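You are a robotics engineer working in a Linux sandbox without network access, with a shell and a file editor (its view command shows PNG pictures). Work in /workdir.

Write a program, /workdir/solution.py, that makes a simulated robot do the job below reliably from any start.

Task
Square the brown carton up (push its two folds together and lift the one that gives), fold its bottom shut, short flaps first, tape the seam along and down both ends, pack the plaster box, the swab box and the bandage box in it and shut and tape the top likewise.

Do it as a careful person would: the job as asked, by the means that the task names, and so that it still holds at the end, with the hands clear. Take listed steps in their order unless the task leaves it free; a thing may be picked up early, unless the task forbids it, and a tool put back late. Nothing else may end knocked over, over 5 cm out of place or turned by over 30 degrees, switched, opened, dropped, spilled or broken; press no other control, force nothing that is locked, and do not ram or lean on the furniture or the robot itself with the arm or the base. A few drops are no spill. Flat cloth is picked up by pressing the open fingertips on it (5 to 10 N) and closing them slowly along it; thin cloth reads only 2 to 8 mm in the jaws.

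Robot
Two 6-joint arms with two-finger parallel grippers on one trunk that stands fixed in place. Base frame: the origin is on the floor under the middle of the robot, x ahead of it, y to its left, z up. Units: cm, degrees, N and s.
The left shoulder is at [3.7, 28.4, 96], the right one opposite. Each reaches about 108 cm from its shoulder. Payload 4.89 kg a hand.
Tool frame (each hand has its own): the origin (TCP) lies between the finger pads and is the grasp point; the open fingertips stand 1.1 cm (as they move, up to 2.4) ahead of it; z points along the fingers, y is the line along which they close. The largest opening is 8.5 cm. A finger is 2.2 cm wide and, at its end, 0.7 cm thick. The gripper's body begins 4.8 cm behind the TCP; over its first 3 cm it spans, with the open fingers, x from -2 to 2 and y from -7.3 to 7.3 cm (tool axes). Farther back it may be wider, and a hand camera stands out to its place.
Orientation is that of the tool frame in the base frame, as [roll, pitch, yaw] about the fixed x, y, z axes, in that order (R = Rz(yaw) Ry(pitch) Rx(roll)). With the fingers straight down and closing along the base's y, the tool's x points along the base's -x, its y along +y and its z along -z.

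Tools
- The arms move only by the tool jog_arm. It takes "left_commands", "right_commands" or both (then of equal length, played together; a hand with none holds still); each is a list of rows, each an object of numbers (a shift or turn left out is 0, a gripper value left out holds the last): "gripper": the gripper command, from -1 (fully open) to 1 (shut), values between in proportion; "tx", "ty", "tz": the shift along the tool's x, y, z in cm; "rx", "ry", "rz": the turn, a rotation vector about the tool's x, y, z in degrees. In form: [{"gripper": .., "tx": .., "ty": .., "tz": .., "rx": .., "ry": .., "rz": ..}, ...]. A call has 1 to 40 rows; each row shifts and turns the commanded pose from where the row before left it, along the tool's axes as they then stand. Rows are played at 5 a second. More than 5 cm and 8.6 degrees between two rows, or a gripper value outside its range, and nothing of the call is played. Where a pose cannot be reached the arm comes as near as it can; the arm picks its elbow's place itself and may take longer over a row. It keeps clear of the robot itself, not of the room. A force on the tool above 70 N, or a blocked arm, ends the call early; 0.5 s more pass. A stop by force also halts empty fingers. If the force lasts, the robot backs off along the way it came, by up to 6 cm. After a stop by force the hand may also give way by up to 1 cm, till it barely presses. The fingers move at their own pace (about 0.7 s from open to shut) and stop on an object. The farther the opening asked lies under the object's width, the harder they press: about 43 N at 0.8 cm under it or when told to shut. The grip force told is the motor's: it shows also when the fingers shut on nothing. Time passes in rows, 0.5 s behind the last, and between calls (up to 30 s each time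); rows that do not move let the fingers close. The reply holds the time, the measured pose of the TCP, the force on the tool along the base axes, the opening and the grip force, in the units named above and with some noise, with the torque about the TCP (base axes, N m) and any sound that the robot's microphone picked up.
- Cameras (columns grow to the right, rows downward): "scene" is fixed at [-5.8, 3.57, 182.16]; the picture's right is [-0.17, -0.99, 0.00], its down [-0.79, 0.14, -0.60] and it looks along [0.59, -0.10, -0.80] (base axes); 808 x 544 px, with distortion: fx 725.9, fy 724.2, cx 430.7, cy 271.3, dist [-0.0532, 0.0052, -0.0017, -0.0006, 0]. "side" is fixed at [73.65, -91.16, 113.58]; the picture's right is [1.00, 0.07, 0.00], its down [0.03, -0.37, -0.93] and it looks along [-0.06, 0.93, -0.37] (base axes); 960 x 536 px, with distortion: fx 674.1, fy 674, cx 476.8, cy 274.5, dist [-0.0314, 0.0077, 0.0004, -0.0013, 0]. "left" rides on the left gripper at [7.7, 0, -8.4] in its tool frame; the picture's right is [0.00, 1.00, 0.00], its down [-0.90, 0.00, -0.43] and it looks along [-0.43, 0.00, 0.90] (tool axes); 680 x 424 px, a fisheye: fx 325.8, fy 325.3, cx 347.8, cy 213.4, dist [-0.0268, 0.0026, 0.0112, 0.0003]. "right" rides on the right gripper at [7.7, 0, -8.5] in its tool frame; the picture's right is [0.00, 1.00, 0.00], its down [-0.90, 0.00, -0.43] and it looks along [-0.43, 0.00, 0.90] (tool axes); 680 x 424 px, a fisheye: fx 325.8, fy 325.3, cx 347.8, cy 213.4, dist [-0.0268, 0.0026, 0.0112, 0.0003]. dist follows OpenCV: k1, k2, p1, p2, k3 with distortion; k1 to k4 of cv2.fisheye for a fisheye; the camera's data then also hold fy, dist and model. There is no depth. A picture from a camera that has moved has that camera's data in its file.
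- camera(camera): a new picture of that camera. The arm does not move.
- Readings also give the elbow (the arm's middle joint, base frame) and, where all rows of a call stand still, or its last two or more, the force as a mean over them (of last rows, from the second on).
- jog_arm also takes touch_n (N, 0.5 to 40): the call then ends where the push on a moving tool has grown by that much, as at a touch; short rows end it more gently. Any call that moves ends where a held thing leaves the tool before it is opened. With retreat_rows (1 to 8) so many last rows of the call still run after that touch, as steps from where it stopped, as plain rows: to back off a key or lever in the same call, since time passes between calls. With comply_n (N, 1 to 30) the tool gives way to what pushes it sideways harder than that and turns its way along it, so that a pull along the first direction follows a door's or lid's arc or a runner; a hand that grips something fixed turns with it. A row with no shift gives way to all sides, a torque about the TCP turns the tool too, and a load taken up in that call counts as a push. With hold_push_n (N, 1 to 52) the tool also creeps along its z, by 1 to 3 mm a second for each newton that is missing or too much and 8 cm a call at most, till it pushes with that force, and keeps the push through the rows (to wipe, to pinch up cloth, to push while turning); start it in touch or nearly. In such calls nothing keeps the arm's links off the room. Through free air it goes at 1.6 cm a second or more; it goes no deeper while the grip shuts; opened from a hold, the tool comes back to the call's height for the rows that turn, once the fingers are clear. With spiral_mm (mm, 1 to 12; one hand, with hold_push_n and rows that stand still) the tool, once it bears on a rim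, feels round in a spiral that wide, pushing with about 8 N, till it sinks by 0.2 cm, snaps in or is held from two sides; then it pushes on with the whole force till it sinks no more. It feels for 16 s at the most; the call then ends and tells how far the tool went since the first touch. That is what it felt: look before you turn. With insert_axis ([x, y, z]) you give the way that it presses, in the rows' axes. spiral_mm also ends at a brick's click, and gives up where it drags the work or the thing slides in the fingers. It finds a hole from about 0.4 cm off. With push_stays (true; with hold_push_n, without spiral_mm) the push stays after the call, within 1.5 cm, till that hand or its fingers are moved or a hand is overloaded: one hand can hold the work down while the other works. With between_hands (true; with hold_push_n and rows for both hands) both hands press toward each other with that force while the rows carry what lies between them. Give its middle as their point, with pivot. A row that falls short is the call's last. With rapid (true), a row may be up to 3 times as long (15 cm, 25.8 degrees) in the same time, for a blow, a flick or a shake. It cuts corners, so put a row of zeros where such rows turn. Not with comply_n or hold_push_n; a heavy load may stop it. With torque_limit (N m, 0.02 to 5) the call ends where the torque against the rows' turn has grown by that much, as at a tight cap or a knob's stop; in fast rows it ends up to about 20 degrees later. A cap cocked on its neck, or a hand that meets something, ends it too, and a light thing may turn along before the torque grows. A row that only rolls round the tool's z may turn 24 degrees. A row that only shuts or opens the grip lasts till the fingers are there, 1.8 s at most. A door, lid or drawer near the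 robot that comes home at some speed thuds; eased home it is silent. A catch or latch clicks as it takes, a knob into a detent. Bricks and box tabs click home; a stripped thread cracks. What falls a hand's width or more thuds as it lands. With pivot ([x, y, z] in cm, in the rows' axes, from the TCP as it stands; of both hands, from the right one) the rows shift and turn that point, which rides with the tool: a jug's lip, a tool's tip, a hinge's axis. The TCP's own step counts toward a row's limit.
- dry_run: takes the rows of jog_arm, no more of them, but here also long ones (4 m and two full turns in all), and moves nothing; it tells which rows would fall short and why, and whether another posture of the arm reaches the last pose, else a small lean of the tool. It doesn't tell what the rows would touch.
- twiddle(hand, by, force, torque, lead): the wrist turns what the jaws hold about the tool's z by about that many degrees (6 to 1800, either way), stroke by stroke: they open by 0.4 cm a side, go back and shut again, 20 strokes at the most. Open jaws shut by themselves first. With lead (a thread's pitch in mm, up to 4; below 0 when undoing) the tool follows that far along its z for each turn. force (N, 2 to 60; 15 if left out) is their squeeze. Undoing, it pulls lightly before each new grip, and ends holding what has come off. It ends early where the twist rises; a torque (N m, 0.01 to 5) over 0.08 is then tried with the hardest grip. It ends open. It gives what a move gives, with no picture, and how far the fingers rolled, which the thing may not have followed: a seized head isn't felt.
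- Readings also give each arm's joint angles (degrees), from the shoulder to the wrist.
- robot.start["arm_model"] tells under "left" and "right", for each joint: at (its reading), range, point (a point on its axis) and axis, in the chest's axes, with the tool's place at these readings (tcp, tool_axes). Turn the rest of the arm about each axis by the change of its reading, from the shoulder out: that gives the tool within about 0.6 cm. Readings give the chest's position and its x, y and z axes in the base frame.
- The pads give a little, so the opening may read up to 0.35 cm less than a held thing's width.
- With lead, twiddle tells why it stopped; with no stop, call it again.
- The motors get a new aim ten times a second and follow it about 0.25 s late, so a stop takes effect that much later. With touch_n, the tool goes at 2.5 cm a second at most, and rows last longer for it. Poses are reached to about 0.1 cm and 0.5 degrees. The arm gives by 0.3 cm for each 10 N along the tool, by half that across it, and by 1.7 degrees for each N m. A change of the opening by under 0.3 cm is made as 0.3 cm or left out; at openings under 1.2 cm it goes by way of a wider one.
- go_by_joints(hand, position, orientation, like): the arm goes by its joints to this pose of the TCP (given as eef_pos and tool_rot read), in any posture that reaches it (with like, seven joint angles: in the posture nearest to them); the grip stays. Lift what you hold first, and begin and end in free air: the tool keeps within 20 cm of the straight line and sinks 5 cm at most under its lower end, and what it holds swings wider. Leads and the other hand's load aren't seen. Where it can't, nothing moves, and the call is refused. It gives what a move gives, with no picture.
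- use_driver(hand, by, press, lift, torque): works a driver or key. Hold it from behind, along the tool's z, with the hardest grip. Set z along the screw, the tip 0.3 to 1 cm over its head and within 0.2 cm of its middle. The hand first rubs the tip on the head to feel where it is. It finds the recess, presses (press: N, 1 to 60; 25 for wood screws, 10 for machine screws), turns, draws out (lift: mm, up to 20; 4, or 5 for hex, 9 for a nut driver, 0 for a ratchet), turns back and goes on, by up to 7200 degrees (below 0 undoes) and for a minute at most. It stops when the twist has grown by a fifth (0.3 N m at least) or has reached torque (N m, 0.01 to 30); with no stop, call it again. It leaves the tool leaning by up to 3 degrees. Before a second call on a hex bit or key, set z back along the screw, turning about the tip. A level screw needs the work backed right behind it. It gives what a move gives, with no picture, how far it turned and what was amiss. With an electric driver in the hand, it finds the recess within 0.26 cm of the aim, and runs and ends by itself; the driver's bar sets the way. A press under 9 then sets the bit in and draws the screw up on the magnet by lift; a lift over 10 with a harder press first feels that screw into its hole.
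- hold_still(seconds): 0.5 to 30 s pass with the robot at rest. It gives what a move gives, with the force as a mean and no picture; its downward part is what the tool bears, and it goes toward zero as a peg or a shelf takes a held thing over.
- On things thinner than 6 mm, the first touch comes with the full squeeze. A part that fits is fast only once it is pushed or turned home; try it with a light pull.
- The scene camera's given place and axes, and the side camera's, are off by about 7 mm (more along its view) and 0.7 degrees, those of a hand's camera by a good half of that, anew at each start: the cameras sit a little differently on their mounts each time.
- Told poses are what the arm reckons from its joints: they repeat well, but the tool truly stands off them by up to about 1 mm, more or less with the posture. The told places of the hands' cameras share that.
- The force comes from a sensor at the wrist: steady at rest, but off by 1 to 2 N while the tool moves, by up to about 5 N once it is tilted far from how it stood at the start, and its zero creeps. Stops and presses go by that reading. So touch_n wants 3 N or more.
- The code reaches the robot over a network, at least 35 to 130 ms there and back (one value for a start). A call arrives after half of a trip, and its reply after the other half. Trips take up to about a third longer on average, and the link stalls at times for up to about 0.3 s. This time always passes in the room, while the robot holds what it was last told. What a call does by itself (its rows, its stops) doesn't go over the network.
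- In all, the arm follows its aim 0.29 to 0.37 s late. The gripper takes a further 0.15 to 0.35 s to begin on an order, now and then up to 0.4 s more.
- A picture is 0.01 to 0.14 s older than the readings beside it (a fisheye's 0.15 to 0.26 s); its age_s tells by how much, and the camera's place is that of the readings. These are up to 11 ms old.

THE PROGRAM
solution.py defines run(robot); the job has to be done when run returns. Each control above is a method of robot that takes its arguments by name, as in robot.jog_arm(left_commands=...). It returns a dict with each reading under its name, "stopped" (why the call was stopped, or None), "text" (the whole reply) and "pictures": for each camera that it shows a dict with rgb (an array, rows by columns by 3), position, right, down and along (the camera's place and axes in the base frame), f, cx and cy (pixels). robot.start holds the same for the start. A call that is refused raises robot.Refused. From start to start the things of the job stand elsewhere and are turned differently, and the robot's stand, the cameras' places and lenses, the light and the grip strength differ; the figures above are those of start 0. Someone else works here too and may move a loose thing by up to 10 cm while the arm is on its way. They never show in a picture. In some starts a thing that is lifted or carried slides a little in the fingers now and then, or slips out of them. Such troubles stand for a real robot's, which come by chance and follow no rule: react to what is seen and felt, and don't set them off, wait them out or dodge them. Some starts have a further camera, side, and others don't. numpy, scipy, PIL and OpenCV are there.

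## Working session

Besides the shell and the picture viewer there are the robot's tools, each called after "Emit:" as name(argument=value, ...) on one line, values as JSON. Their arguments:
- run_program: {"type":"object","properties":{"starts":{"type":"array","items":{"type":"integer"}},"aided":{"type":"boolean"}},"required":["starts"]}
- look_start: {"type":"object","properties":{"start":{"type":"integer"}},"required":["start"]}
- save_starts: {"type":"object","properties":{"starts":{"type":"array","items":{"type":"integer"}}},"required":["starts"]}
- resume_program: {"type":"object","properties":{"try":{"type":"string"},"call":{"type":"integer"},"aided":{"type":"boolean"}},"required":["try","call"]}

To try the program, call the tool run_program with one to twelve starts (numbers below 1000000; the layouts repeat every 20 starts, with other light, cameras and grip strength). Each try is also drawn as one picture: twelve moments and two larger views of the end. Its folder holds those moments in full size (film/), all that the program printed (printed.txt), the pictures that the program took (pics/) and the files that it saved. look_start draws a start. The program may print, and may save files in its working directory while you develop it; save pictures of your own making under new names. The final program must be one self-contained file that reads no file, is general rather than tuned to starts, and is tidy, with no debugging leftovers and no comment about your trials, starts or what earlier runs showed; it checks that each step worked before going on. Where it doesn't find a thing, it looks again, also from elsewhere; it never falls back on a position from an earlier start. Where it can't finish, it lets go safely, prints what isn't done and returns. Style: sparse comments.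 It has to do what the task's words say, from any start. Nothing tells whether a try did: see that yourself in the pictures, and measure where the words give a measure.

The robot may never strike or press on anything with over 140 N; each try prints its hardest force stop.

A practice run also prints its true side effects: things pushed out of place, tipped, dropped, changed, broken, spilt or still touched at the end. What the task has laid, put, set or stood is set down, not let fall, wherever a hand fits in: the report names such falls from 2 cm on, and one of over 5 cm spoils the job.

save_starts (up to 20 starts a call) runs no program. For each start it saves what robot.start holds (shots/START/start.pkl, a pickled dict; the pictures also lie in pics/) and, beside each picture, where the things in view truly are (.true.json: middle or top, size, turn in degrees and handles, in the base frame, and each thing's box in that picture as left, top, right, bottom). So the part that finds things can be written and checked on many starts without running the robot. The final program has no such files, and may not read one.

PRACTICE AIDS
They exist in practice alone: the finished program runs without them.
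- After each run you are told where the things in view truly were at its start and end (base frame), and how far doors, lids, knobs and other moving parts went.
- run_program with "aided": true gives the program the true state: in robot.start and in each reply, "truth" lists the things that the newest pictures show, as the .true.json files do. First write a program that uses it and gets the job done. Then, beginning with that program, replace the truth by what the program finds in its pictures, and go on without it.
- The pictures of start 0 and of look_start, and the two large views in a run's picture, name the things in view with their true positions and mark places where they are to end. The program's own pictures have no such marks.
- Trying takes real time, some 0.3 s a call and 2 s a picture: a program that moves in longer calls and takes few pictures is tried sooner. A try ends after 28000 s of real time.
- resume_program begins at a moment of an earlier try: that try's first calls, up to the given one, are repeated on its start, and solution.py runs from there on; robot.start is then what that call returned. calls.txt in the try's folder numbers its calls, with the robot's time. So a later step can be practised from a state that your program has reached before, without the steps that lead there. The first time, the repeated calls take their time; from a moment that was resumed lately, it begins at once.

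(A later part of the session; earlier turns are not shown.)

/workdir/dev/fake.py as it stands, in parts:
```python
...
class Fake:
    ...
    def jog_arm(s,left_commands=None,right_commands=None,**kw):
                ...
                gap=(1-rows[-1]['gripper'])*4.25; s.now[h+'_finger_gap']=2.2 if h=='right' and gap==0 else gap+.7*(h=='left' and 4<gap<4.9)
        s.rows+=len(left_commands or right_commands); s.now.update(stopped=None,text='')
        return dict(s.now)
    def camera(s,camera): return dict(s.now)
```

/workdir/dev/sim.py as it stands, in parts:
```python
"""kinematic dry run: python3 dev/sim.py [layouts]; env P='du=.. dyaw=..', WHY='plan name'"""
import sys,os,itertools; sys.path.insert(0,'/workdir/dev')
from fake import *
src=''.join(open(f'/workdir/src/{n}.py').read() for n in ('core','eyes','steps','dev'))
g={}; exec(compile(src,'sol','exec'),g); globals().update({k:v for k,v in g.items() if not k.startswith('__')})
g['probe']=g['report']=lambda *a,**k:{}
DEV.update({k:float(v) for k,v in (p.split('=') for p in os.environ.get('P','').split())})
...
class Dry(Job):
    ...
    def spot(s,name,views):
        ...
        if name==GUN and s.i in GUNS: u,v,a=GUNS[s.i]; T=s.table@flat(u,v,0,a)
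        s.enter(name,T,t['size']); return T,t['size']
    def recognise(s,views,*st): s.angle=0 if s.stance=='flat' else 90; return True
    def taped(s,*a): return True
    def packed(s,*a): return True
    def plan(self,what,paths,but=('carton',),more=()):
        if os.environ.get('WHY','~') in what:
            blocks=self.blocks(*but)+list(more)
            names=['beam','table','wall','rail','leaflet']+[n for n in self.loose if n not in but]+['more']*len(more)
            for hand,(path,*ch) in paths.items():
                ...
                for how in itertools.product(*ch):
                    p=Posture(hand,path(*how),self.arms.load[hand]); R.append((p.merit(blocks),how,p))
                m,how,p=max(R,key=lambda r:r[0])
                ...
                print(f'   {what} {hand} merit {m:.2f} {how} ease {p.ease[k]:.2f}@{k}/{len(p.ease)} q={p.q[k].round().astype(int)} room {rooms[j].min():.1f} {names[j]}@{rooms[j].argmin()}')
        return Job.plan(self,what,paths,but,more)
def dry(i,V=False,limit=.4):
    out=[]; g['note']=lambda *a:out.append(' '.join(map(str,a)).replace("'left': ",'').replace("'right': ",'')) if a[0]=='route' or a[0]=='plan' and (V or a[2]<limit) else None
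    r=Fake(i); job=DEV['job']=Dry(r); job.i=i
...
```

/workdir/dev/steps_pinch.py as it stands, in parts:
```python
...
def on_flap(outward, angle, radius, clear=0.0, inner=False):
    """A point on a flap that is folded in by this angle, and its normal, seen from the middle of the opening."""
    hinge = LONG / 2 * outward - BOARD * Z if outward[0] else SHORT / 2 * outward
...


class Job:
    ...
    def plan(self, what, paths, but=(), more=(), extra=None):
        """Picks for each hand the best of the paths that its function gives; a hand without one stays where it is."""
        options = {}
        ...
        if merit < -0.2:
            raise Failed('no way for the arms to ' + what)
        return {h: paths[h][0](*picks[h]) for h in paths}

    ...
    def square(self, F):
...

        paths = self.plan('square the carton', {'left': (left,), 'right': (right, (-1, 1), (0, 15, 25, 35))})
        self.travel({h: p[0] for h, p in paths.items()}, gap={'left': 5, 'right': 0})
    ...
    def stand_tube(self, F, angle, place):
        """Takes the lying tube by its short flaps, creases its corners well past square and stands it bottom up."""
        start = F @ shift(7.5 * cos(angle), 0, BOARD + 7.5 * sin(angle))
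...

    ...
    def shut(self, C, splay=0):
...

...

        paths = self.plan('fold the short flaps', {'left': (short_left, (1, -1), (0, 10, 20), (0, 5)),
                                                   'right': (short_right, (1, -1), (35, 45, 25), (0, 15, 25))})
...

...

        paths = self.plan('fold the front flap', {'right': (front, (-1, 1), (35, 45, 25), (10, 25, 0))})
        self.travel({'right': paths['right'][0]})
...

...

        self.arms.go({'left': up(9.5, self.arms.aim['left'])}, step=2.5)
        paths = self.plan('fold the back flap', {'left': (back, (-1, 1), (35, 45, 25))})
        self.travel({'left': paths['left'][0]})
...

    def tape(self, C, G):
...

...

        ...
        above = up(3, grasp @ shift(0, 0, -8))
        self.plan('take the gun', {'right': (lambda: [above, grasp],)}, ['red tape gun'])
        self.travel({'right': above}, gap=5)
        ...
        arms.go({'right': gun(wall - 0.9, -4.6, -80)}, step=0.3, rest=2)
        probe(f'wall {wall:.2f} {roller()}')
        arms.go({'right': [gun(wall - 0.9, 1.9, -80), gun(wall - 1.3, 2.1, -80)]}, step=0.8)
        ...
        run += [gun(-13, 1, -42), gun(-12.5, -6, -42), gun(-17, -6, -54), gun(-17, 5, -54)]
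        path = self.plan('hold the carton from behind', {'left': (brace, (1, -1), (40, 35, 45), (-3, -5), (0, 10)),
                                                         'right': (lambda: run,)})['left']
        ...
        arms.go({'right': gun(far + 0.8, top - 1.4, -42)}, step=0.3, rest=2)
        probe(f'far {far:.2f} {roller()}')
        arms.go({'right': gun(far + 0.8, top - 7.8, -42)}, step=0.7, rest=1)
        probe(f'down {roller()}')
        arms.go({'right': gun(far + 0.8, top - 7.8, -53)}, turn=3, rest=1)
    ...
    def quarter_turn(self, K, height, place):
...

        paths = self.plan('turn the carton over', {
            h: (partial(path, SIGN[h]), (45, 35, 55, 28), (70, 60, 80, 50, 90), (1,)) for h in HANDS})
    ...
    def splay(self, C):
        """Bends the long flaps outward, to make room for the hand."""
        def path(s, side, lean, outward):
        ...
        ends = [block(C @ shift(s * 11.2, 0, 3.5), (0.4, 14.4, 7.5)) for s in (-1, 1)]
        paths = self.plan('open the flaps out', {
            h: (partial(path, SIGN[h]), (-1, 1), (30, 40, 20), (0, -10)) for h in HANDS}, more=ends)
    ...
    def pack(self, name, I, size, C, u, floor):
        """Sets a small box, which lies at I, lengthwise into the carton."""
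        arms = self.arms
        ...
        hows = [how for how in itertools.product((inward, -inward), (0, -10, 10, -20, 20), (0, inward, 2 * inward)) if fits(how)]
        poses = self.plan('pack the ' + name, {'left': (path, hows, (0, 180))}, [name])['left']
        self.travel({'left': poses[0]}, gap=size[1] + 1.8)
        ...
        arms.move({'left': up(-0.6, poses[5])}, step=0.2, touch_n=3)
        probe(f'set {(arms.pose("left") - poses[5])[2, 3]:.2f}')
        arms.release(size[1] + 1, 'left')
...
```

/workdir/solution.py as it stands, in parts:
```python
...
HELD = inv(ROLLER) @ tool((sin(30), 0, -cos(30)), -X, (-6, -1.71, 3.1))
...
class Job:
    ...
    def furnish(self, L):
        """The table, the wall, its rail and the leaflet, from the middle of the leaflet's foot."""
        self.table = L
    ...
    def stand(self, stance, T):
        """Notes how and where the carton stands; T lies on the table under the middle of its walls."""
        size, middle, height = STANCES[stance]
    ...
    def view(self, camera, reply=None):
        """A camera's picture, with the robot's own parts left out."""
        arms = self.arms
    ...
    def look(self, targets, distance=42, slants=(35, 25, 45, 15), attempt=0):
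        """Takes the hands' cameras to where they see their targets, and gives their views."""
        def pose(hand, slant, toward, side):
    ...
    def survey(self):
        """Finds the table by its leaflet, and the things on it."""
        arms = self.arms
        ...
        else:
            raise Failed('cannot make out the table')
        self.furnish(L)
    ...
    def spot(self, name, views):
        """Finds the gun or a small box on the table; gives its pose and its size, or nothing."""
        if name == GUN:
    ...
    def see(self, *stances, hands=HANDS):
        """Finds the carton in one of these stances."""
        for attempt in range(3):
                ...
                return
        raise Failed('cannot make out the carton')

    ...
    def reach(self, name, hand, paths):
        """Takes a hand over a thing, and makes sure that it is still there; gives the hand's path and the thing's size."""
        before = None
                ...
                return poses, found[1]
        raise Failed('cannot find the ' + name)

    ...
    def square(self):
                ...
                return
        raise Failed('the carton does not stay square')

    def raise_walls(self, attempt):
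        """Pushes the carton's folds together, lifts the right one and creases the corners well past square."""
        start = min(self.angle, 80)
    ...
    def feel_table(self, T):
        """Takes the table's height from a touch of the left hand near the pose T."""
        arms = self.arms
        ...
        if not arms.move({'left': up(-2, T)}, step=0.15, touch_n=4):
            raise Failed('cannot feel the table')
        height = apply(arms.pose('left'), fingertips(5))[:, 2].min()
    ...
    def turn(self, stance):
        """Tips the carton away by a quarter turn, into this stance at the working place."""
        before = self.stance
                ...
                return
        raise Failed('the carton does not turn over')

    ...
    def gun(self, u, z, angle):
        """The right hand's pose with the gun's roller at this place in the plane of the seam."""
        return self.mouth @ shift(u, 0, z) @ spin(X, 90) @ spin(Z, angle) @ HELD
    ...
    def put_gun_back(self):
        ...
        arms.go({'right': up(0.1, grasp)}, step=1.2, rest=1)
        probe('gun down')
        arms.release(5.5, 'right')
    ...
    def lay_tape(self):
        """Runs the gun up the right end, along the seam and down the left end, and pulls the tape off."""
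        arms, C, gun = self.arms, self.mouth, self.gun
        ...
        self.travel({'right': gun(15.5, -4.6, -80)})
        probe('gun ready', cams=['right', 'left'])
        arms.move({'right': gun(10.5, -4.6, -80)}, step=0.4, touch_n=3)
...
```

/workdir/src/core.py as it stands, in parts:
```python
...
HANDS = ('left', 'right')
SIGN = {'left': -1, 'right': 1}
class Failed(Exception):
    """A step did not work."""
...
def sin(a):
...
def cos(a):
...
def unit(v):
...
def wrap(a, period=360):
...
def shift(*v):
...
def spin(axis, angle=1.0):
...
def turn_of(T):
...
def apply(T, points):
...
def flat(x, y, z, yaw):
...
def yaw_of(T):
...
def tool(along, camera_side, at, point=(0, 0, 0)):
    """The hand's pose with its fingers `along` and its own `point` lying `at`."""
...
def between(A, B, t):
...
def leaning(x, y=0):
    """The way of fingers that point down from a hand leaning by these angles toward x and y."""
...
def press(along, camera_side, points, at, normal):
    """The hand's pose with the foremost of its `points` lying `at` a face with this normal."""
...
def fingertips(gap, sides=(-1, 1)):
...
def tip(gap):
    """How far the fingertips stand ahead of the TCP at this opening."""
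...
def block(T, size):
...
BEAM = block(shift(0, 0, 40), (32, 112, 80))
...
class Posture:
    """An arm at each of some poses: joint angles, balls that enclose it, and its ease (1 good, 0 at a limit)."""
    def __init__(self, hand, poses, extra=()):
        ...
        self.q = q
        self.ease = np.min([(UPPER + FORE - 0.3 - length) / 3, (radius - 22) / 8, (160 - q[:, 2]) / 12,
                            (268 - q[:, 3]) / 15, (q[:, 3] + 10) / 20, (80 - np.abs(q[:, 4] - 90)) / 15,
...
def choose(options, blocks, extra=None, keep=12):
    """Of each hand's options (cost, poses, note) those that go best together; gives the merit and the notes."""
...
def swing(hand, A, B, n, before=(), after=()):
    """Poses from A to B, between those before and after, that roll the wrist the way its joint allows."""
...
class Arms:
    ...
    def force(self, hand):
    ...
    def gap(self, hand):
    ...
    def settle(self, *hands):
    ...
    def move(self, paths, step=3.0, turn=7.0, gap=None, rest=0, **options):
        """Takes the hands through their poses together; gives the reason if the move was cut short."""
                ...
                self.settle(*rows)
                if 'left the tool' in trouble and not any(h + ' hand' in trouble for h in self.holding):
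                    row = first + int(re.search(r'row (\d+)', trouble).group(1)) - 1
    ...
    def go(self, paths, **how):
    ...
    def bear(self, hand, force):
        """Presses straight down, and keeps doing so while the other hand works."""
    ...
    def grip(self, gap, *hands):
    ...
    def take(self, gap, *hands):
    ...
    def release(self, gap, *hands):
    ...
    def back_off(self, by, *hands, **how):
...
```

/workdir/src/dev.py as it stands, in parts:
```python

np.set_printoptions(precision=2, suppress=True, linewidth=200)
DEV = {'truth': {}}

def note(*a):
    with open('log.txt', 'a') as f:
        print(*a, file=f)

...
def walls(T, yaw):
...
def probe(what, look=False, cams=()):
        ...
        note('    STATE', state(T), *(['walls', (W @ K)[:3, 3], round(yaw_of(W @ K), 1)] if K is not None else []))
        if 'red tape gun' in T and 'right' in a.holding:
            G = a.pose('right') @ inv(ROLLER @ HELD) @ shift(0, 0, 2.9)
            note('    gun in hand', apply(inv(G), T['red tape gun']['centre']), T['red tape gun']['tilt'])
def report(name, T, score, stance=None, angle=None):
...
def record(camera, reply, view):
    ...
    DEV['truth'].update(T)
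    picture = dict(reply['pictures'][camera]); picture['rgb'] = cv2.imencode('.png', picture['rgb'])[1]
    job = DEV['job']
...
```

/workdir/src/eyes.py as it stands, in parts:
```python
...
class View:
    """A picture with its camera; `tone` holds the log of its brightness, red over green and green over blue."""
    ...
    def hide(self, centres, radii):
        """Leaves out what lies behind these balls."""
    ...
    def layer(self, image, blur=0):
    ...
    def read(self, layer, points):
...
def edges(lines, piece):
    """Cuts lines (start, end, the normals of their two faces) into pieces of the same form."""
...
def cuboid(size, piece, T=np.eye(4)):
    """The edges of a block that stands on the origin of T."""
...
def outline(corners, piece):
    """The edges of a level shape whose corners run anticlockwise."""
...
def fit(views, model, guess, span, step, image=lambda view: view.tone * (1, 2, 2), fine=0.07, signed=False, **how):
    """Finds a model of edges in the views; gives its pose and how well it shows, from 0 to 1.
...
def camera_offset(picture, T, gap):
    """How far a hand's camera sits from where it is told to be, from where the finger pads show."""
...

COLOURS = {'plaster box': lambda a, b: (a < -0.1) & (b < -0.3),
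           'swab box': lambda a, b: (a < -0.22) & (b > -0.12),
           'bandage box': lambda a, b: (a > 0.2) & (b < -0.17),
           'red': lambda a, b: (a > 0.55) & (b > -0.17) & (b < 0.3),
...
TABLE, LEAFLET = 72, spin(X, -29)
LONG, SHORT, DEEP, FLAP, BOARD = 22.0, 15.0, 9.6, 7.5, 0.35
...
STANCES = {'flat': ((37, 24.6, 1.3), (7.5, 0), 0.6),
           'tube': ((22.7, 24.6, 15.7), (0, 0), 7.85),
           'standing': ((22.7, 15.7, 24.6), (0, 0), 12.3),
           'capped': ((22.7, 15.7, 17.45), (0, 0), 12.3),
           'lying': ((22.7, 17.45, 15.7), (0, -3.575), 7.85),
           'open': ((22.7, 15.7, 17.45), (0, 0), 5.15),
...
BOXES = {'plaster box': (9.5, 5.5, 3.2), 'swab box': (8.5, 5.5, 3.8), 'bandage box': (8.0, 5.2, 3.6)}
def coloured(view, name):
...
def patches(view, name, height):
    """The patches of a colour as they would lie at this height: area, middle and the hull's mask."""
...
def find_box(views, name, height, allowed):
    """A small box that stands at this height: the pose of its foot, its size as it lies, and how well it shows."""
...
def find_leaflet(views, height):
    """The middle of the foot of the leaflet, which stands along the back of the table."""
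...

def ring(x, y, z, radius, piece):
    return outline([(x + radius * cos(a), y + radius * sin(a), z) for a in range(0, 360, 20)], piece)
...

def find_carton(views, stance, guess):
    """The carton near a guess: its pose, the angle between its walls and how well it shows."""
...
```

```bash
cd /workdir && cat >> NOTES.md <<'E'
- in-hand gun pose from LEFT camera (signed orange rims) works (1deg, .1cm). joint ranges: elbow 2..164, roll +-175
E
python3 - <<'E'
import re
s=open('/workdir/src/eyes.py').read()
i=s.index('def ring('); j=s.index('def find_carton')
s=s[:i]+'''def on_roll(radius, angles, z):
    return [(3.35 + radius * cos(a), 0.95 + radius * sin(a), z) for a in angles]


def share(views, name, points):
    """How many of the points that are in view have this colour."""
    values = np.concatenate([view.read(view.layer(coloured(view, name)), np.array(points))[:, 0] for view in views])
    seen = np.isfinite(values)
    return values[seen].sum() / max(seen.sum(), len(points) / 2)


def find_gun(views, height, allowed):
    """The tape gun, lying on its side plate, and how well the colours of its handle, hub and roll fit."""
    def model(piece):
        return np.vstack([cuboid((12.6, 2.2, 2.9), piece, shift(-8.8, -1.71, 1.4)),
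                          outline(on_roll(3.7, range(0, 360, 20), 5.7), piece)])

    parts = (('red', [(a, -1.71, 4.3) for a in range(-14, -3)]), ('red', on_roll(2.8, range(0, 360, 30), 5.6)),
             ('orange', on_roll(4.6, range(0, 360, 30), 5.5)))
    seen = [(view, middle) for view in views for area, middle, _ in patches(view, 'red', height + 4)
            if area > 12 and allowed(middle)]
    best, tried = (None, 0), []
    for _, middle in seen:
        if any(norm(middle - other) < 6 for other in tried):
            continue
        tried.append(middle)
        near = list({view: 0 for view, other in seen if norm(middle - other) < 16})
        G, _ = fit(near, model(2), flat(*middle[:2], height, 0), (12, 12, 180), (1.5, 1.5, 8),
                   lambda view: 0.2 * np.float32(coloured(view, 'red')), 0.4)
        G, _ = fit(near, model(1.3), G, (0.6, 0.6, 3), (0.2, 0.2, 1), lambda v: v.tone[..., 1] - v.tone[..., 2] / 2, keep=2)
        best = max(best, (G, min(share(near, colour, apply(G, points)) for colour, points in parts)), key=lambda f: f[1])
    return best


def find_held_gun(view, G):
    """The gun as it has slid and dipped in the fingers, from the rims of its roll."""
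    rims = on_roll(5.3, range(220, 330, 15), 0.6), on_roll(5.3, range(325, 215, -15), 5.4)
    model = edges([(a, b, -Y, -Y) for rim in rims for a, b in zip(rim, rim[1:])], 2)
    return fit([view], model, G, (1.5, 16), (0.25, 1.5), lambda v: v.tone[..., 1] + v.tone[..., 2], 0.04, True,
               motion=lambda places: np.array([G @ shift(-5, 0, 2.9 + z) @ spin(Y, a) @ shift(5, 0, -2.9) for z, a in places]))


'''+s[j:]
open('/workdir/src/eyes.py','w').write(s)
s=open('/workdir/src/core.py').read()
s=s.replace("(160 - q[:, 2]) / 12","(162 - q[:, 2]) / 10")
open('/workdir/src/core.py','w').write(s)
E
cat > src/steps.py <<'E'


# ---------------------------------------------------------------- the job

GUN = 'tape gun'
GUN_PARTS = (((12.6, 2.2, 4.3), (-8.8, -1.7)), ((10.6, 10.6, 5.8), (3.35, 0.95)), ((8, 5, 5.8), (11.5, -4)))
ROLLER = shift(14.2, -5.05, 2.9)
GRASP = tool((sin(41), 0, -cos(41)), -X, (-4.7, -1.71, 2.85))
GUN_BALLS = np.array([(14.2, -5, 4.4, 1.6), (14.2, -5, 1.4, 1.6), (10.2, -2, 2.9, 3), (3.4, 1, 2.9, 5.4),
                      (-4.8, -1.7, 2.9, 2.2), (-8.8, -1.7, 2.9, 2.2), (-13.3, -1.7, 2.9, 2.2)])
GUN_BALLS[:, :3] = apply(inv(GRASP), GUN_BALLS[:, :3])
SLOTS = {'plaster box': 5, 'swab box': -5, 'bandage box': 4.5}


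def up(by, T):
    return shift(0, 0, by) @ T


def on_flap(outward, angle, radius, clear=0.0, inner=False):
    """A point on a flap that is folded in by this angle, and its normal, seen from the middle of the opening."""
    hinge = LONG / 2 * outward - BOARD * Z if outward[0] else SHORT / 2 * outward
    along, face = cos(angle) * Z - sin(angle) * outward, sin(angle) * Z + cos(angle) * outward
    if inner:
        return hinge + radius * along - clear * face, -face
    return hinge + radius * along + (BOARD + clear) * face, face


def alike(A, B, period=360):
    return norm((A - B)[:2, 3]) < 1.2 and abs(wrap(yaw_of(A) - yaw_of(B), period)) < 6


class Job:
    def __init__(self, robot):
        self.arms = Arms(robot)
        self.fixed = [BEAM]
        self.loose, self.places, self.offset = {}, {}, {}
        self.touched = False
        self.held = GRASP
        self.merits = []

    # ------------------------------------------------------------ the room

    def furnish(self, L):
        """The table, the wall, its rail and the leaflet, from the middle of the leaflet's foot."""
        self.table = L
        self.fixed = [BEAM, block(L @ shift(0, -5, -36), (160, 50, 72)), block(L @ shift(0, 30, 50), (300, 20, 300)),
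                      block(L @ shift(20, 16, 31), (100, 8, 3)), block(L @ LEAFLET @ shift(0, 2, 15), (43, 4, 31))]

    def enter(self, name, T, *parts):
        self.places[name] = T
        self.loose[name] = [block(T @ shift(*middle, size[2] / 2), size) for size, middle in parts]

    def stand(self, stance, T):
        """Notes how and where the carton stands; T lies on the table under the middle of its walls."""
        size, middle, height = STANCES[stance]
        self.stance, self.middle, self.mouth = stance, up(height, T), up(height + DEEP / 2, T)
        self.enter('carton', T, (size, middle))

    def level(self, T):
        return up(self.table[2, 3] - T[2, 3], T)

    def on_table(self, point):
        u, v, _ = apply(inv(self.table), point)
        return abs(u) < 65 and -35 < v < 18

    def blocks(self, *but):
        return self.fixed + [b for name, parts in self.loose.items() if name not in but for b in parts]

    # ------------------------------------------------------------ moving

    def plan(self, what, paths, but=('carton',), more=(), still=None, load=None):
        """Picks for each hand the best of the paths that its function gives; a hand without one stays where it is."""
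        options = {}
        for hand, (path, *choices) in paths.items():
            options[hand] = [(sum(c.index(v) for c, v in zip(choices, how)) / 100, path(*how), how)
                             for how in itertools.product(*choices)]
        n = len(options[hand][0][1])
        for hand in set(HANDS) - set(options):
            options[hand] = [(0, [self.arms.pose(hand) if still is None else still] * n, None)]
        merit, picks = choose(options, self.blocks(*but) + list(more), load or self.arms.load, keep=20)
        note('plan', what, round(merit, 2), picks)
        self.merits.append(merit)
        if merit < -0.2:
            raise Failed('no way for the arms to ' + what)
        return {h: paths[h][0](*picks[h]) for h in paths}

    def travel(self, goals, **how):
        self.arms.travel(goals, self.blocks(), **how)

    def follow(self, paths, first, last=None, **how):
        self.arms.go({h: p[first:last] for h, p in paths.items()}, **how)

    def choose_place(self):
        """The spot near the table's front edge where the arms get best at the carton in all the steps to come."""
        rated, F, start = [], self.places['carton'], self.stance
        for yaw, u in itertools.product((0, -10, 10), (-5, -8, -2, -11)):
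            self.place, self.merits = self.table @ flat(u, 9.2 + 11.4 * abs(sin(yaw)) - self.edge, 0, yaw), []
            try:
                for stance in ('standing', 'lying', 'open'):
                    self.turning(stance)
                    self.stand(stance, self.place)
                    if stance != 'lying':
                        holding = self.back_flap(self.front_flap(self.short_flaps()['left'][-1])[-1])[-1]
                        self.bracing(holding)
                for name in BOXES:
                    self.packing(name, self.places[name], BOXES[name], BOARD - DEEP, up(60, self.place @ spin(X, 180)))
                rated.append((min(self.merits) - len(rated) / 100, self.place))
            except Failed:
                rated.append((len(self.merits) / 100 - 1, self.place))
            self.stand(start, F)
            if rated[-1][0] > 0.45:
                break
        merit, self.place = max(rated, key=lambda r: r[0])
        note('PLACE', round(merit, 2), (inv(self.table) @ self.place)[:2, 3].round(1), round(yaw_of(inv(self.table) @ self.place)))

    # ------------------------------------------------------------ looking

    def view(self, camera, reply=None):
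        """A camera's picture, with the robot's own parts left out."""
        arms = self.arms
        reply = reply or arms.robot.camera(camera=camera)
        arms.last.update(reply)
        picture = reply['pictures'][camera]
        if camera in HANDS and self.offset.get(camera, (0, 0))[1] < 0.5 and arms.gap(camera) > 8:
            found = camera_offset(picture, arms.pose(camera), arms.gap(camera))
            self.offset[camera] = max(found, self.offset.get(camera, found), key=lambda f: f[1])
        view = View(picture, self.offset[camera][0] if camera in self.offset else (0, 0, 0))
        for hand in HANDS:
            y, z = arms.gap(hand) / 2, tip(arms.gap(hand))
            fingers = [(0, s * (y + a), z - b, r) for s in (-1, 1)
                       for a, b, r in ((0.4, 0.8, 1.4), (0.6, 2.3, 1.5), (0.9, 4, 1.9), (1.2, 6, 2.5))]
            posture = Posture(hand, [arms.pose(hand)], (fingers,))
            view.hide(posture.centres[0], posture.radii)
        record(camera, reply, view)
        return view

    def look(self, targets, distance=42, slants=(35, 25, 45, 15), attempt=0):
        """Takes the hands' cameras to where they see their targets, and gives their views."""
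        def pose(hand, slant, toward, side):
            ray = self.table[:3, :3] @ leaning(SIGN[hand] * slant, -toward)
            side = (self.table @ spin(Z, SIGN[hand] * side))[:3, :3] @ -Y
            return [tool(ray, side, targets[hand] - (distance + 3 * attempt) * ray) @ spin(Y, 14) @ shift(-7.7, 0, 8.45)]

        towards = ((15, 25, 5, 35), (35, 30, 40, 20), (0, 5, -5, 15))[attempt % 3]
        paths = self.plan('look', {h: (partial(pose, h), slants, towards, (0, 45, -45, 90, -90)) for h in targets}, but=())
        self.travel({h: p[0] for h, p in paths.items()}, gap=8.5)
        return [self.view(h) for h in targets]

    def survey(self):
        """Finds the table by its leaflet, and the things on it."""
        arms = self.arms
        views = [self.view(camera, arms.robot.start) for camera in arms.robot.start['pictures']]
        for attempt in range(3):
            L, score = find_leaflet(views, TABLE)
            report('leaflet', L, score)
            if score > 0.35:
                break
            arms.go({h: shift(-6, -8 * SIGN[h], 6) @ arms.aim[h] for h in HANDS}, rest=1)
            views = [self.view(camera) for camera in arms.robot.start['pictures']]
        else:
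            raise Failed('cannot make out the table')
        self.furnish(L)
        views = self.look({h: apply(L, (SIGN[h] * 30, -16, 0)) for h in HANDS}, 45, (5, 15, -5))
        self.furnish(settle_leaflet(views, L, 3)[0])
        self.edge = find_edge(views, self.table)
        report('leaflet', self.table, self.edge)
        for name, side in ((GUN, 1), *[(name, -1) for name in BOXES]):
            self.places[name] = self.table @ shift(side * 32, -12, 0)
            self.spot(name, views)
        self.stand('flat', self.table @ shift(-6, -15, 0))

    def spot(self, name, views):
        """Finds the gun or a small box on the table; gives its pose and its size, or nothing."""
        if name == GUN:
            (T, score), size = find_gun(views, self.table[2, 3], self.on_table), None
        else:
            T, size, score = find_box(views, name, self.table[2, 3], self.on_table)
        report(name, T, score)
        if score > 0.55:
            self.enter(name, T, *(GUN_PARTS if name == GUN else [(size, (0, 0))]))
            return T, size

    def see(self, *stances, hands=HANDS):
        """Finds the carton in one of these stances."""
        for attempt in range(3):
            views = self.look({h: up(3, self.middle)[:3, 3] for h in hands}, attempt=attempt)
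            views += [self.view(h) for h in HANDS if h not in hands]
            if self.recognise(views, *stances):
                return views
        raise Failed('cannot make out the carton')

    def recognise(self, views, *stances):
        found = [(*find_carton(views, stance, self.level(self.middle)), stance) for stance in stances]
        T, angle, score, stance = max(found, key=lambda f: f[2])
        report('carton', T, [(f[3], round(float(f[2]), 2)) for f in found], stance, angle)
        if score > 0.4:
            self.stand(stance, T)
            self.angle = angle
        return score > 0.4

    def reach(self, name, hand, paths):
        """Takes a hand over a thing, and makes sure that it is still there; gives the hand's path and the thing's size."""
        before = None
        for attempt in range(5):
            places = {hand: up(3, self.places[name])[:3, 3]}
            found = self.spot(name, self.look(places, 32, (10, 0, 20, -10), 0 if before else attempt))
            if not found:
                continue
            poses = paths(*found)
            self.travel({hand: poses[0]})
            if before and alike(before[0], found[0], 180):
                return poses, found[1]
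            before, again = found, self.spot(name, [self.view(hand)])
            if again and alike(again[0], found[0], 180):
                return poses, found[1]
        raise Failed('cannot find the ' + name)

    # ------------------------------------------------------------ squaring

    def square(self):
        self.see('flat')
        for attempt in range(5):
            self.raise_walls(attempt)
            self.see('tube', 'flat')
            if abs(self.angle - 90) < 9:
                return
        raise Failed('the carton does not stay square')

    def raise_walls(self, attempt):
        """Pushes the carton's folds together, lifts the right one and creases the corners well past square."""
        start = min(self.angle, 80)
        arc = [(start, -1.5, 0), (start, 0, 0)] + [step for step in (
            (0, 0.8, 0), (8, 0.8, 0), (15, 0.7, 0), (25, 0.4, 0), (35, 0.2, 0), (47, 0.2, 0), (60, 0.2, 0), (70, 0.1, 0),
            (80, 0, 0.05), (88, 0, 0.25)) if step[0] >= start]

        def left():
            poses = []
            for angle, squeeze, _ in arc:
                lean = np.interp(angle, (50, 86), (8, 24))
                at = (-11 + min(squeeze, 0) - np.interp(angle, (50, 86), (0, 0.25)), 0, max(BOARD, 2.2 * sin(lean) + 0.05))
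                poses.append(F @ tool(leaning(-lean), -X, at, (-1.1, 0, tip(5))))
            return [up(6, poses[0]), *poses]

        def right(side, toward):
            poses = []
            for angle, squeeze, sink in arc:
                lean, angle = np.interp(angle, (30, 100), (18, 40)), max(angle, 2)
                at = (11 - squeeze + (SHORT - sink) * cos(angle), 0, BOARD + (SHORT - sink) * sin(angle))
                corner = (-1.1 * side, 0.7 * side * np.sign(toward), tip(0))
                poses.append(F @ shift(at) @ spin(X, toward) @ tool(leaning(lean), side * X, (0, 0, 0), corner))
            return [up(6, poses[0]), *poses]

        def on_top(angle, slide=0.0, clear=-0.3):
            at = np.array([SHORT * cos(angle) + slide - 1, 0, 2 * BOARD + SHORT * sin(angle) + clear])
            return F @ press(leaning(-25), -X, fingertips(5), at, Z)

        arms, F = self.arms, self.places['carton']
        choices = {'left': (left,), 'right': (right, (-1, 1), (0, 15, 25, 35))}
        paths = self.plan('square the carton', choices)
        self.travel({h: p[0] for h, p in paths.items()}, gap={'left': 5, 'right': 0})
        if self.stance == 'flat' and not attempt:
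            views = [self.view(h) for h in HANDS]
        if not self.touched:
            self.feel_table(paths['left'][1])
            F = self.level(F)
            paths = self.plan('square the carton', choices)
        self.follow(paths, 1, 2, step=1.5, rest=1)
        self.follow(paths, 2, 4, step=0.3, rest=2)
        probe('pushed')
        self.follow(paths, 4, step=1, rest=1)
        probe('raised')
        arms.go({'left': [shift(-F[:3, 0]) @ arms.aim['left'], on_top(88, -15, 2), on_top(88, 0, 2)]}, step=2.5)
        arms.go({'left': on_top(88)}, step=0.6, rest=2)
        arms.go({'left': [on_top(a) for a in (95, 102, 110, 118)]}, step=0.7, rest=1)
        arms.back_off(6, 'right')
        arms.go({'left': [on_top(126), on_top(133)]}, step=0.7, rest=22)
        probe('peak')
        arms.go({'left': [on_top(a, 0, 0) for a in (125, 115, 105)] + [on_top(95, 0, 0.6), on_top(90, 0, 4)]}, step=1.2)
        self.stand('tube', F)

    def feel_table(self, T):
        """Takes the table's height from a touch of the left hand near the pose T."""
        arms = self.arms
        T = shift(self.places['carton'][:3, 0] * -0.5) @ T
        arms.go({'left': up(1.5, T)}, step=2, rest=1)
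        if not arms.move({'left': up(-2, T)}, step=0.15, touch_n=4):
            raise Failed('cannot feel the table')
        height = apply(arms.pose('left'), fingertips(5))[:, 2].min()
        note('table', round(height, 2), 'seen', round(self.table[2, 3], 2), arms.force('left'))
        arms.go({'left': up(2, T)}, step=2)
        self.furnish(up(height - self.table[2, 3], self.table))
        self.touched = True

    # ------------------------------------------------------------ turning

    def turn(self, stance):
        """Tips the carton away by a quarter turn, into this stance at the working place."""
        before = self.stance
        for _ in range(3):
            self.quarter_turn(stance)
            self.see(stance, before)
            if self.stance == stance:
                return
        raise Failed('the carton does not turn over')

    def turning(self, stance):
        """The hands' paths: the left turns the carton by one end wall, about the right's fingertips on the other."""
        K, end = self.middle, up(STANCES[stance][2] + 0.1, self.place)
        top = max(K[2, 3], end[2, 3]) + 4
        states = [K] + [up(top - T[2, 3], T) @ spin(X, -90 * t)
                        for t in np.linspace(0, 1, 7) for T in [between(K, end, t)]] + [end @ spin(X, -90)]

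        def path(s, frames, lean, start, roll):
            along = -s * sin(lean) * X + cos(lean) * (sin(start) * Y - cos(start) * Z)
            side = cos(roll) * s * X + sin(roll) * unit(np.cross(along, X))
            grasp = [press(along, side, fingertips(5 if s < 0 else 0), s * (LONG / 2 + BOARD + clear) * X, s * X)
                     for clear in (2.5, 0)]
            return [up(4, frames[0] @ grasp[0]), frames[0] @ grasp[0], *[T @ grasp[1] for T in frames],
                    frames[-1] @ grasp[0], up(4, frames[-1] @ grasp[0])]

        level = [flat(*T[:3, 3], yaw_of(T)) for T in states]
        return states, self.plan('turn the carton over', {
            'left': (partial(path, -1, states), (45, 35, 55), (55, 45, 65, 35), (0,)),
            'right': (partial(path, 1, level), (38, 45, 32), (20, 35, 0, 50, -15), (25, -25, 100, -100))},
            load={'left': ([(0, -2.9, 1, 0.3), (0, 2.9, 1, 0.3)],)})

    def quarter_turn(self, stance):
        arms, (states, paths), along = self.arms, self.turning(stance), self.middle[:3, 0]
        self.travel({h: p[0] for h, p in paths.items()}, gap={'left': 5, 'right': 0})
        self.follow(paths, 1, 2, step=2)
        free = {h: arms.force(h) for h in HANDS}
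        self.follow(paths, 2, 3, step=1, rest=1)
        squeeze = 0
        while True:
            push = np.mean([SIGN[h] * (arms.force(h) - free[h]) @ along for h in HANDS])
            if push > 7 or squeeze > 1.3:
                break
            squeeze += np.clip((10 - push) / 45, 0.08, 0.25)
            arms.go({h: shift(-SIGN[h] * squeeze * along) @ p[2] for h, p in paths.items()}, rest=2)
        note('push', round(squeeze, 2), round(push, 1))
        if push <= 7:
            return arms.go({h: [p[1], p[0]] for h, p in paths.items()}, step=1.5)
        for h, p in paths.items():
            p[2:-2] = [shift(-SIGN[h] * squeeze * T[:3, 0]) @ pose for T, pose in zip(states, p[2:-2])]
        self.follow(paths, 3, -3, step=2, turn=5)
        self.follow(paths, -3, -2, step=1.2, rest=1)
        probe('turned')
        self.follow(paths, -2, step=1.5)
        self.stand(stance, self.place)

    # ------------------------------------------------------------ folding

    def short_flaps(self):
        """The hands' paths; the left's open fingers end on both short flaps."""
        C = self.mouth

        def left(side, back):
            arc = (0, 5.8, 2), (0, 5.8), (15, 5.8), (30, 5.8), (45, 6), (55, 6.2), (62, 6.4), (76, 6.4), (103, 6.1)
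            poses = [C @ press(leaning(0, back), side * Y, fingertips(8.5, [-side]), *np.add(on_flap(-X, *f), [3.2 * Y, 0 * Y]))
                     for f in arc]
            return [up(5, poses[0]), *poses, poses[-1]]

        def right(side, lean, front):
            arc = (0, 5.8, 2), (0, 5.8), (15, 5.8), (32, 5.6), (52, 5), (72, 4), (88, 3.2), (92, 3.2), (92, 3.2)
            poses = [C @ press(leaning(lean, -front), side * X, fingertips(0), *np.add(on_flap(X, *f), [3.2 * Y, 0 * Y]))
                     for f in arc]
            return [up(5, poses[0]), *poses, C @ shift(5, 0, 10) @ inv(C) @ poses[-1]]

        return self.plan('fold the short flaps', {'left': (left, (1, -1), (0, 10, 20)),
                                                  'right': (right, (1, -1), (35, 45, 25), (0, 15, 25))})

    def front_flap(self, left):
        """The right hand's path, first on the flap's edge, so that the carton does not slide, then on its face."""
        C, clear = self.mouth, 5.5 if self.stance == 'splayed' else 2.5

        def path(side, lean, aside):
            hand = leaning(aside, -lean), side * Y
            edge = [C @ press(*hand, [(0, y, tip(0)) for y in (-0.7, 0.7)], on_flap(-Y, angle, FLAP - sink)[0] + X - ahead * Y, Z)
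                    for angle, sink, ahead in ((0, 0.1, clear), (2, 0.1, 0), (6, 0.4, 0), (15, 0.4, 0), (25, 0.4, 0),
                                               (35, 0.3, 0), (45, 0.2, 0))]
            face = [C @ press(*hand, fingertips(0), *np.add(on_flap(-Y, *f), [u * X, 0 * X]))
                    for u, *f in ((1.5, 58, 5.8), (2.5, 70, 4.8), (3.5, 82, 4), (3.5, 90, 3.5, -1.0))]
            return [up(5, edge[0]), *edge, *face]

        return self.plan('fold the front flap', {'right': (path, (-1, 1), (35, 45), (10, 25, 0))}, still=left)['right']

    def back_flap(self, right):
        """The left hand's path; its open fingers end on both long flaps."""
        C, out = self.mouth, -20 * (self.stance == 'splayed')

        def path(side, lean):
            arc = ((out, 6.6, 2), (out, 6.6), (out / 2, 6.7), (10, 6.7), (25, 6.4), (40, 5.9), (55, 5.2), (70, 4.2), (82, 3.3),
                   (90, 2.9, -0.9))
            poses = [C @ press(leaning(-lean), side * X, fingertips(8.5, [-side]),
                               *np.add(on_flap(Y, *f), [np.interp(f[0], (40, 82), (-2, -4.5)) * X, 0 * X])) for f in arc]
            return [up(5, poses[0]), *poses]

        return self.plan('fold the back flap', {'left': (path, (-1, 1), (35, 45, 25))}, still=right)['left']

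    def fold_short(self):
        paths = self.short_flaps()
        self.travel({h: p[0] for h, p in paths.items()}, gap={'left': 8.5, 'right': 0})
        self.follow(paths, 1, -1, step=1.2, rest=1)
        self.follow(paths, -1, step=2.5)
        probe('short flaps')

    def fold_long(self, stance):
        """Folds the long flaps, and leaves the left hand holding them down."""
        arms = self.arms
        path = self.front_flap(arms.pose('left'))
        self.travel({'right': path[0]}, gap=0)
        arms.go({'right': path[1:]}, step=1, rest=1)
        probe('front flap')
        arms.go({'left': up(np.clip(self.mouth[2, 3] + 10 - arms.aim['left'][2, 3], 0, 10), arms.aim['left'])}, step=2.5)
        path = self.back_flap(arms.pose('right'))
        self.travel({'left': path[0]}, gap=8.5)
        arms.go({'left': path[1:]}, step=1, rest=1)
        arms.back_off(7, 'right')
        arms.bear('left', 20)
        probe('shut')
        self.stand(stance, self.places['carton'])

    def splay(self):
        """Bends the long flaps outward, to make room for the hand."""
        C = self.mouth

        def path(s, side, lean, outward):
            arc = [(0, 5.8, 2.5), (0, 5.8), (-15, 5.8), (-25, 5.8), (-35, 5.8), (-42, 5.8), (-25, 5.8, 0.5), (-10, 5.8, 1)]
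            poses = [C @ press(leaning(s * lean, -s * outward), side * s * X, fingertips(0), *on_flap(-s * Y, *f, inner=True))
                     for f in arc]
            return [up(4, poses[0]), *poses, up(5, poses[-1])]

        ends = [block(C @ shift(s * 11.2, 0, 3.5), (0.4, 14.4, 7.5)) for s in (-1, 1)]
        paths = self.plan('open the flaps out', {
            h: (partial(path, SIGN[h]), (-1, 1), (30, 40, 20), (0, -10)) for h in HANDS}, more=ends)
        self.travel({h: p[0] for h, p in paths.items()}, gap=0)
        self.follow(paths, 1, 7, step=1.2, rest=4)
        self.follow(paths, 7, step=2)
        self.stand('splayed', self.places['carton'])
        self.see('splayed')

    # ------------------------------------------------------------ taping

    def seal(self, stance):
        """Shuts the flaps that stand up, short ones first, and tapes them."""
        self.fold_short()
        for _ in range(3):
            self.fold_long(stance)
            self.tape()
            if self.taped(self.see(stance)):
                return
        raise Failed('the tape does not hold')

    def taped(self, views):
        C = self.mouth
        strips = [[(u, v, BOARD) for u in span for v in (-1, 1)] for span in np.linspace(-10, 10, 15).reshape(5, 3)]
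        shares = [share(views, 'orange', apply(C, points)) for points in strips]
        shares += [share([view], 'orange', apply(C, [(SIGN[h] * 11.4, v, z) for v in (-1, 1) for z in (-0.8, -1.7, -2.6, -3.5)]))
                   for h, view in zip(HANDS, views)]
        note('TAPE', np.round(shares, 2))
        return True

    def tape(self):
        arms = self.arms
        for _ in range(3):
            self.see(self.stance, hands=['right'])
            if self.take_gun() and self.bring_gun():
                break
            arms.release(5.5, 'right')
            arms.back_off(6, 'right')
            arms.bear('left', 20)
        else:
            raise Failed('cannot hold the tape gun')
        try:
            self.lay_tape()
        except Failed as trouble:
            probe('TROUBLE ' + str(trouble), cams=['left', 'scene'])
            arms.settle('right')
            arms.go({'right': up(np.clip(self.mouth[2, 3] + 25 - arms.aim['right'][2, 3], 3, 12), arms.aim['right'])}, step=1.5)
        for _ in range(3):
            if self.put_gun_back():
                break
            arms.release(5.5, 'right')
            self.take_gun()
        arms.settle('left')
        arms.go({'left': up(6, arms.aim['left'])})

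    def gun(self, u, z, angle):
        """The right hand's pose with the gun's roller at this place in the plane of the seam."""
        return self.mouth @ shift(u, 0, z) @ spin(X, 90) @ spin(Z, angle) @ inv(ROLLER) @ self.held

    def has_gun(self):
        return 1.7 < self.arms.gap('right') < 2.7

    def carry(self, hand, goal):
        """Takes a held thing through free air, and tells whether it is still in the fingers."""
        try:
            self.travel({hand: goal})
        except Failed as trouble:
            if 'left the tool' not in str(trouble):
                raise
            probe('DROPPED', cams=['scene'])
            return False
        return True

    def take_gun(self):
        def paths(G, _):
            def path(back):
                grasp = G @ GRASP
                return [up(9 - 0.75 * back, grasp @ shift(0, 0, -back)), up(0.5, grasp @ shift(0, 0, -1.5)), grasp]

            return self.plan('take the gun', {'right': (path, (8, 4, 1.5, 0))}, [GUN])['right']

        arms = self.arms
        self.gun_path, _ = self.reach(GUN, 'right', paths)
        arms.grip(5.5, 'right')
        arms.go({'right': self.gun_path[1:]}, step=2, rest=1)
        arms.take(0, 'right')
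        if not self.has_gun():
            return False
        self.places.setdefault('rest', self.gun_path[-1] @ inv(GRASP))
        self.held, arms.load['right'] = GRASP, (GUN_BALLS,)
        del self.loose[GUN]
        arms.settle('right')
        arms.move({'right': up(5, arms.aim['right'])})
        probe('gun')
        return self.has_gun()

    def bring_gun(self):
        """Takes the gun to the right end of the seam, and sees there how it lies in the fingers."""
        if not self.carry('right', self.gun(15.5, 3, -80)):
            return False
        view, hand = self.view('left'), self.arms.pose('right')
        G, score = find_held_gun(view, hand @ inv(GRASP))
        note('HELD', apply(inv(hand @ inv(GRASP)) @ G, ROLLER[:3, 3]) - ROLLER[:3, 3], turn_of(inv(hand @ inv(GRASP)) @ G), round(score, 2))
        if score > 0.45:
            self.held = inv(G) @ hand
        probe('gun ready', cams=['left'])
        return self.has_gun()

    def put_gun_back(self):
        arms, G = self.arms, self.places['rest']
        grasp = G @ self.held
        if not (self.has_gun() and self.carry('right', up(5, grasp))):
            return False
        arms.go({'right': up(1.2, grasp)}, step=2, rest=1)
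        arms.move({'right': up(-0.4, grasp)}, step=0.2, touch_n=5)
        probe('gun down')
        there = self.has_gun()
        arms.release(5.5, 'right')
        self.enter(GUN, G, *GUN_PARTS)
        arms.go({'right': [up(0.5, grasp @ shift(0, 0, -1.5)), up(8, grasp @ shift(0, 0, -1.5))]})
        return there

    def bracing(self, holding):
        """The left hand's path from the seam to the back flap, out of the way of the gun."""
        C, gun, lifted = self.mouth, self.gun, up(4, holding)

        def path(way, u, aside):
            T = C @ press(leaning(*way), spin(Z, aside)[:3, 1], fingertips(8.5), np.array([u, 5.8, BOARD - 0.4]), Z)
            return [lifted, *swing('left', lifted, up(4, T), 4), *[T] * 9]

        run = [gun(15.5, -4.6, -80)] + [gun(7, 1.6, -80)] * 4 + [gun(u, 1.6, -65 - u) for u in (4, 0, -4, -8, -11)]
        run += [gun(-13, 1, -39), gun(-12.5, -5.5, -39), gun(-17, -5.5, -48), gun(-17, 5, -48)]
        ways = [(-30, 35), (-30, 40), (-15, 40), (-15, 45), (0, 40), (0, 45), (-30, 30), (15, 40), (15, 30)]
        return self.plan('hold the carton from behind', {'left': (path, ways, (-7, -5, -2), (30, 15, 0)), 'right': (lambda: run,)},
                         but=['carton', *(BOXES if self.stance == 'open' else ())], load={'right': (GUN_BALLS,)})['left'][:6]

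    def lay_tape(self):
        """Runs the gun up the right end, along the seam and down the left end, and pulls the tape off."""
        arms, C, gun = self.arms, self.mouth, self.gun

        def roller():
            return apply(inv(C), (arms.pose('right') @ inv(self.held) @ ROLLER)[:3, 3])

        def roll(goal, **how):
            """Rolls over the top with a steady push, and gives the roller's height."""
            axis = -between(arms.aim['right'], np.reshape(goal, (-1, 4, 4))[-1], 0.5)[2, :3]
            arms.go({'right': goal}, hold_push_n=11, insert_axis=axis.tolist(), **how)
            arms.settle('right')
            probe(f'rolled {roller()}')
            if not (-0.5 < roller()[2] < 3 and self.has_gun()):
                raise Failed('the roller is not on the seam')
            return roller()[2]

        def meet(goal):
            if not arms.move({'right': goal}, step=0.3, touch_n=3):
                raise Failed('the roller does not meet the carton')
            return roller()[0]

        brace = self.bracing(arms.pose('left'))
        arms.go({'right': gun(15, -4.6, -80)}, step=2, rest=1)
        wall = meet(gun(10, -4.6, -80))
        arms.go({'right': gun(wall - 1.25, -4.6, -80)}, step=0.3, rest=2)
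        probe(f'wall {wall:.2f} {roller()}')
        arms.go({'right': [gun(wall - 1.25, 3, -80), gun(wall - 2.2, 3, -80), gun(wall - 2.2, 2.3, -80)]}, step=0.8)
        top = roll(arms.aim['right'], rest=7, push_stays=True)
        top = roll(gun(wall - 5.5, top, -80), step=0.8, push_stays=True)
        arms.settle('left')
        arms.go({'left': brace[:5]})
        arms.go({'left': brace[5]}, step=1.2, rest=1)
        arms.bear('left', 20)
        probe('braced')
        arms.settle('right')
        top = roll([arms.aim['right']] * 2 + [gun(wall - 23.4, top, -55)], step=0.8)
        arms.go({'right': [gun(wall - 24, top + 0.3, -39), gun(wall - 26, top, -39), gun(wall - 26, top - 1.5, -39)]},
                step=0.8, turn=5)
        far = meet(gun(wall - 22, top - 1.5, -39))
        arms.go({'right': gun(far + 1.1, top - 1.5, -39)}, step=0.3, rest=2)
        probe(f'far {far:.2f} {roller()}')
        arms.go({'right': gun(far + 1.1, top - 7, -39)}, step=0.7, rest=1)
        probe(f'down {roller()}')
        arms.go({'right': [gun(far + 0.4, top - 7, -48), gun(far - 4.5, top - 7, -48), gun(far - 4.5, top + 4, -48)]}, step=2)
        probe('away')

    # ------------------------------------------------------------ packing

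    def packing(self, name, I, size, floor, right=None):
        """The left hand's path from over a small box at I to its slot, lengthwise, with the camera inside the flaps."""
        C = self.mouth
        goal = C @ shift(SLOTS[name], 0, floor)
        bulk = np.array([(9.8, 0, -8.5), (9.8, 0, -12), (-5.6, 0, -8.5), (-5.6, 0, -12.5), (-3.8, 0, -16), (3.8, 0, -16)])

        def grasp(side, lean, offset):
            return press(leaning(lean), side * X, fingertips(size[1]), np.array([offset, 0, 1.2]), Z)

        def fits(how):
            points = apply(inv(C) @ goal @ grasp(*how), bulk)
            return np.abs(points[points[:, 2] < FLAP + 1, 0]).max(initial=0) < LONG / 2 - 0.9

        def path(how, flip):
            source, T = I @ spin(Z, flip) @ grasp(*how), goal @ grasp(*how)
            over = up(FLAP + 3 - floor, T)
            return [up(7, source), source, up(over[2, 3] - source[2, 3], source), over, up(1, T), T]

        inward = -1 if SLOTS[name] > 0 else 1
        hows = list(filter(fits, itertools.product((inward, -inward), (0, -10, 10, -20, 20), (0, 1.2 * inward, 2.4 * inward))))
        return self.plan('pack the ' + name, {'left': (path, hows, (0, 180))}, [name, 'carton'], still=right)['left']

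    def pack(self, name, floor):
        """Sets a small box into the carton, and gives its height."""
        arms = self.arms
        for _ in range(4):
            poses, size = self.reach(name, 'left', lambda I, size: self.packing(name, I, size, floor))
            arms.grip(size[1] + 1.8, 'left')
            arms.go({'left': poses[1]}, step=2, rest=1)
            arms.take(size[1] - 0.9, 'left')
            probe('gripped')
            del self.loose[name]
            if not arms.move({'left': poses[2]}) and arms.gap('left') > size[1] - 0.6 and self.carry('left', poses[3]):
                arms.move({'left': poses[4]}, step=2, rest=1) or arms.move({'left': up(-0.8, poses[5])}, step=0.2, touch_n=3)
                probe(f'set {(arms.pose("left") - poses[5])[2, 3]:.2f}')
            arms.release(size[1] + 1, 'left')
            arms.go({'left': up(poses[3][2, 3] - arms.aim['left'][2, 3], arms.aim['left'])}, step=2.5)
            self.travel({'left': poses[3]}, gap=8.5)
            views = [self.view(h) for h in HANDS]
            self.recognise(views, 'splayed')
            if self.packed(name, views[0]):
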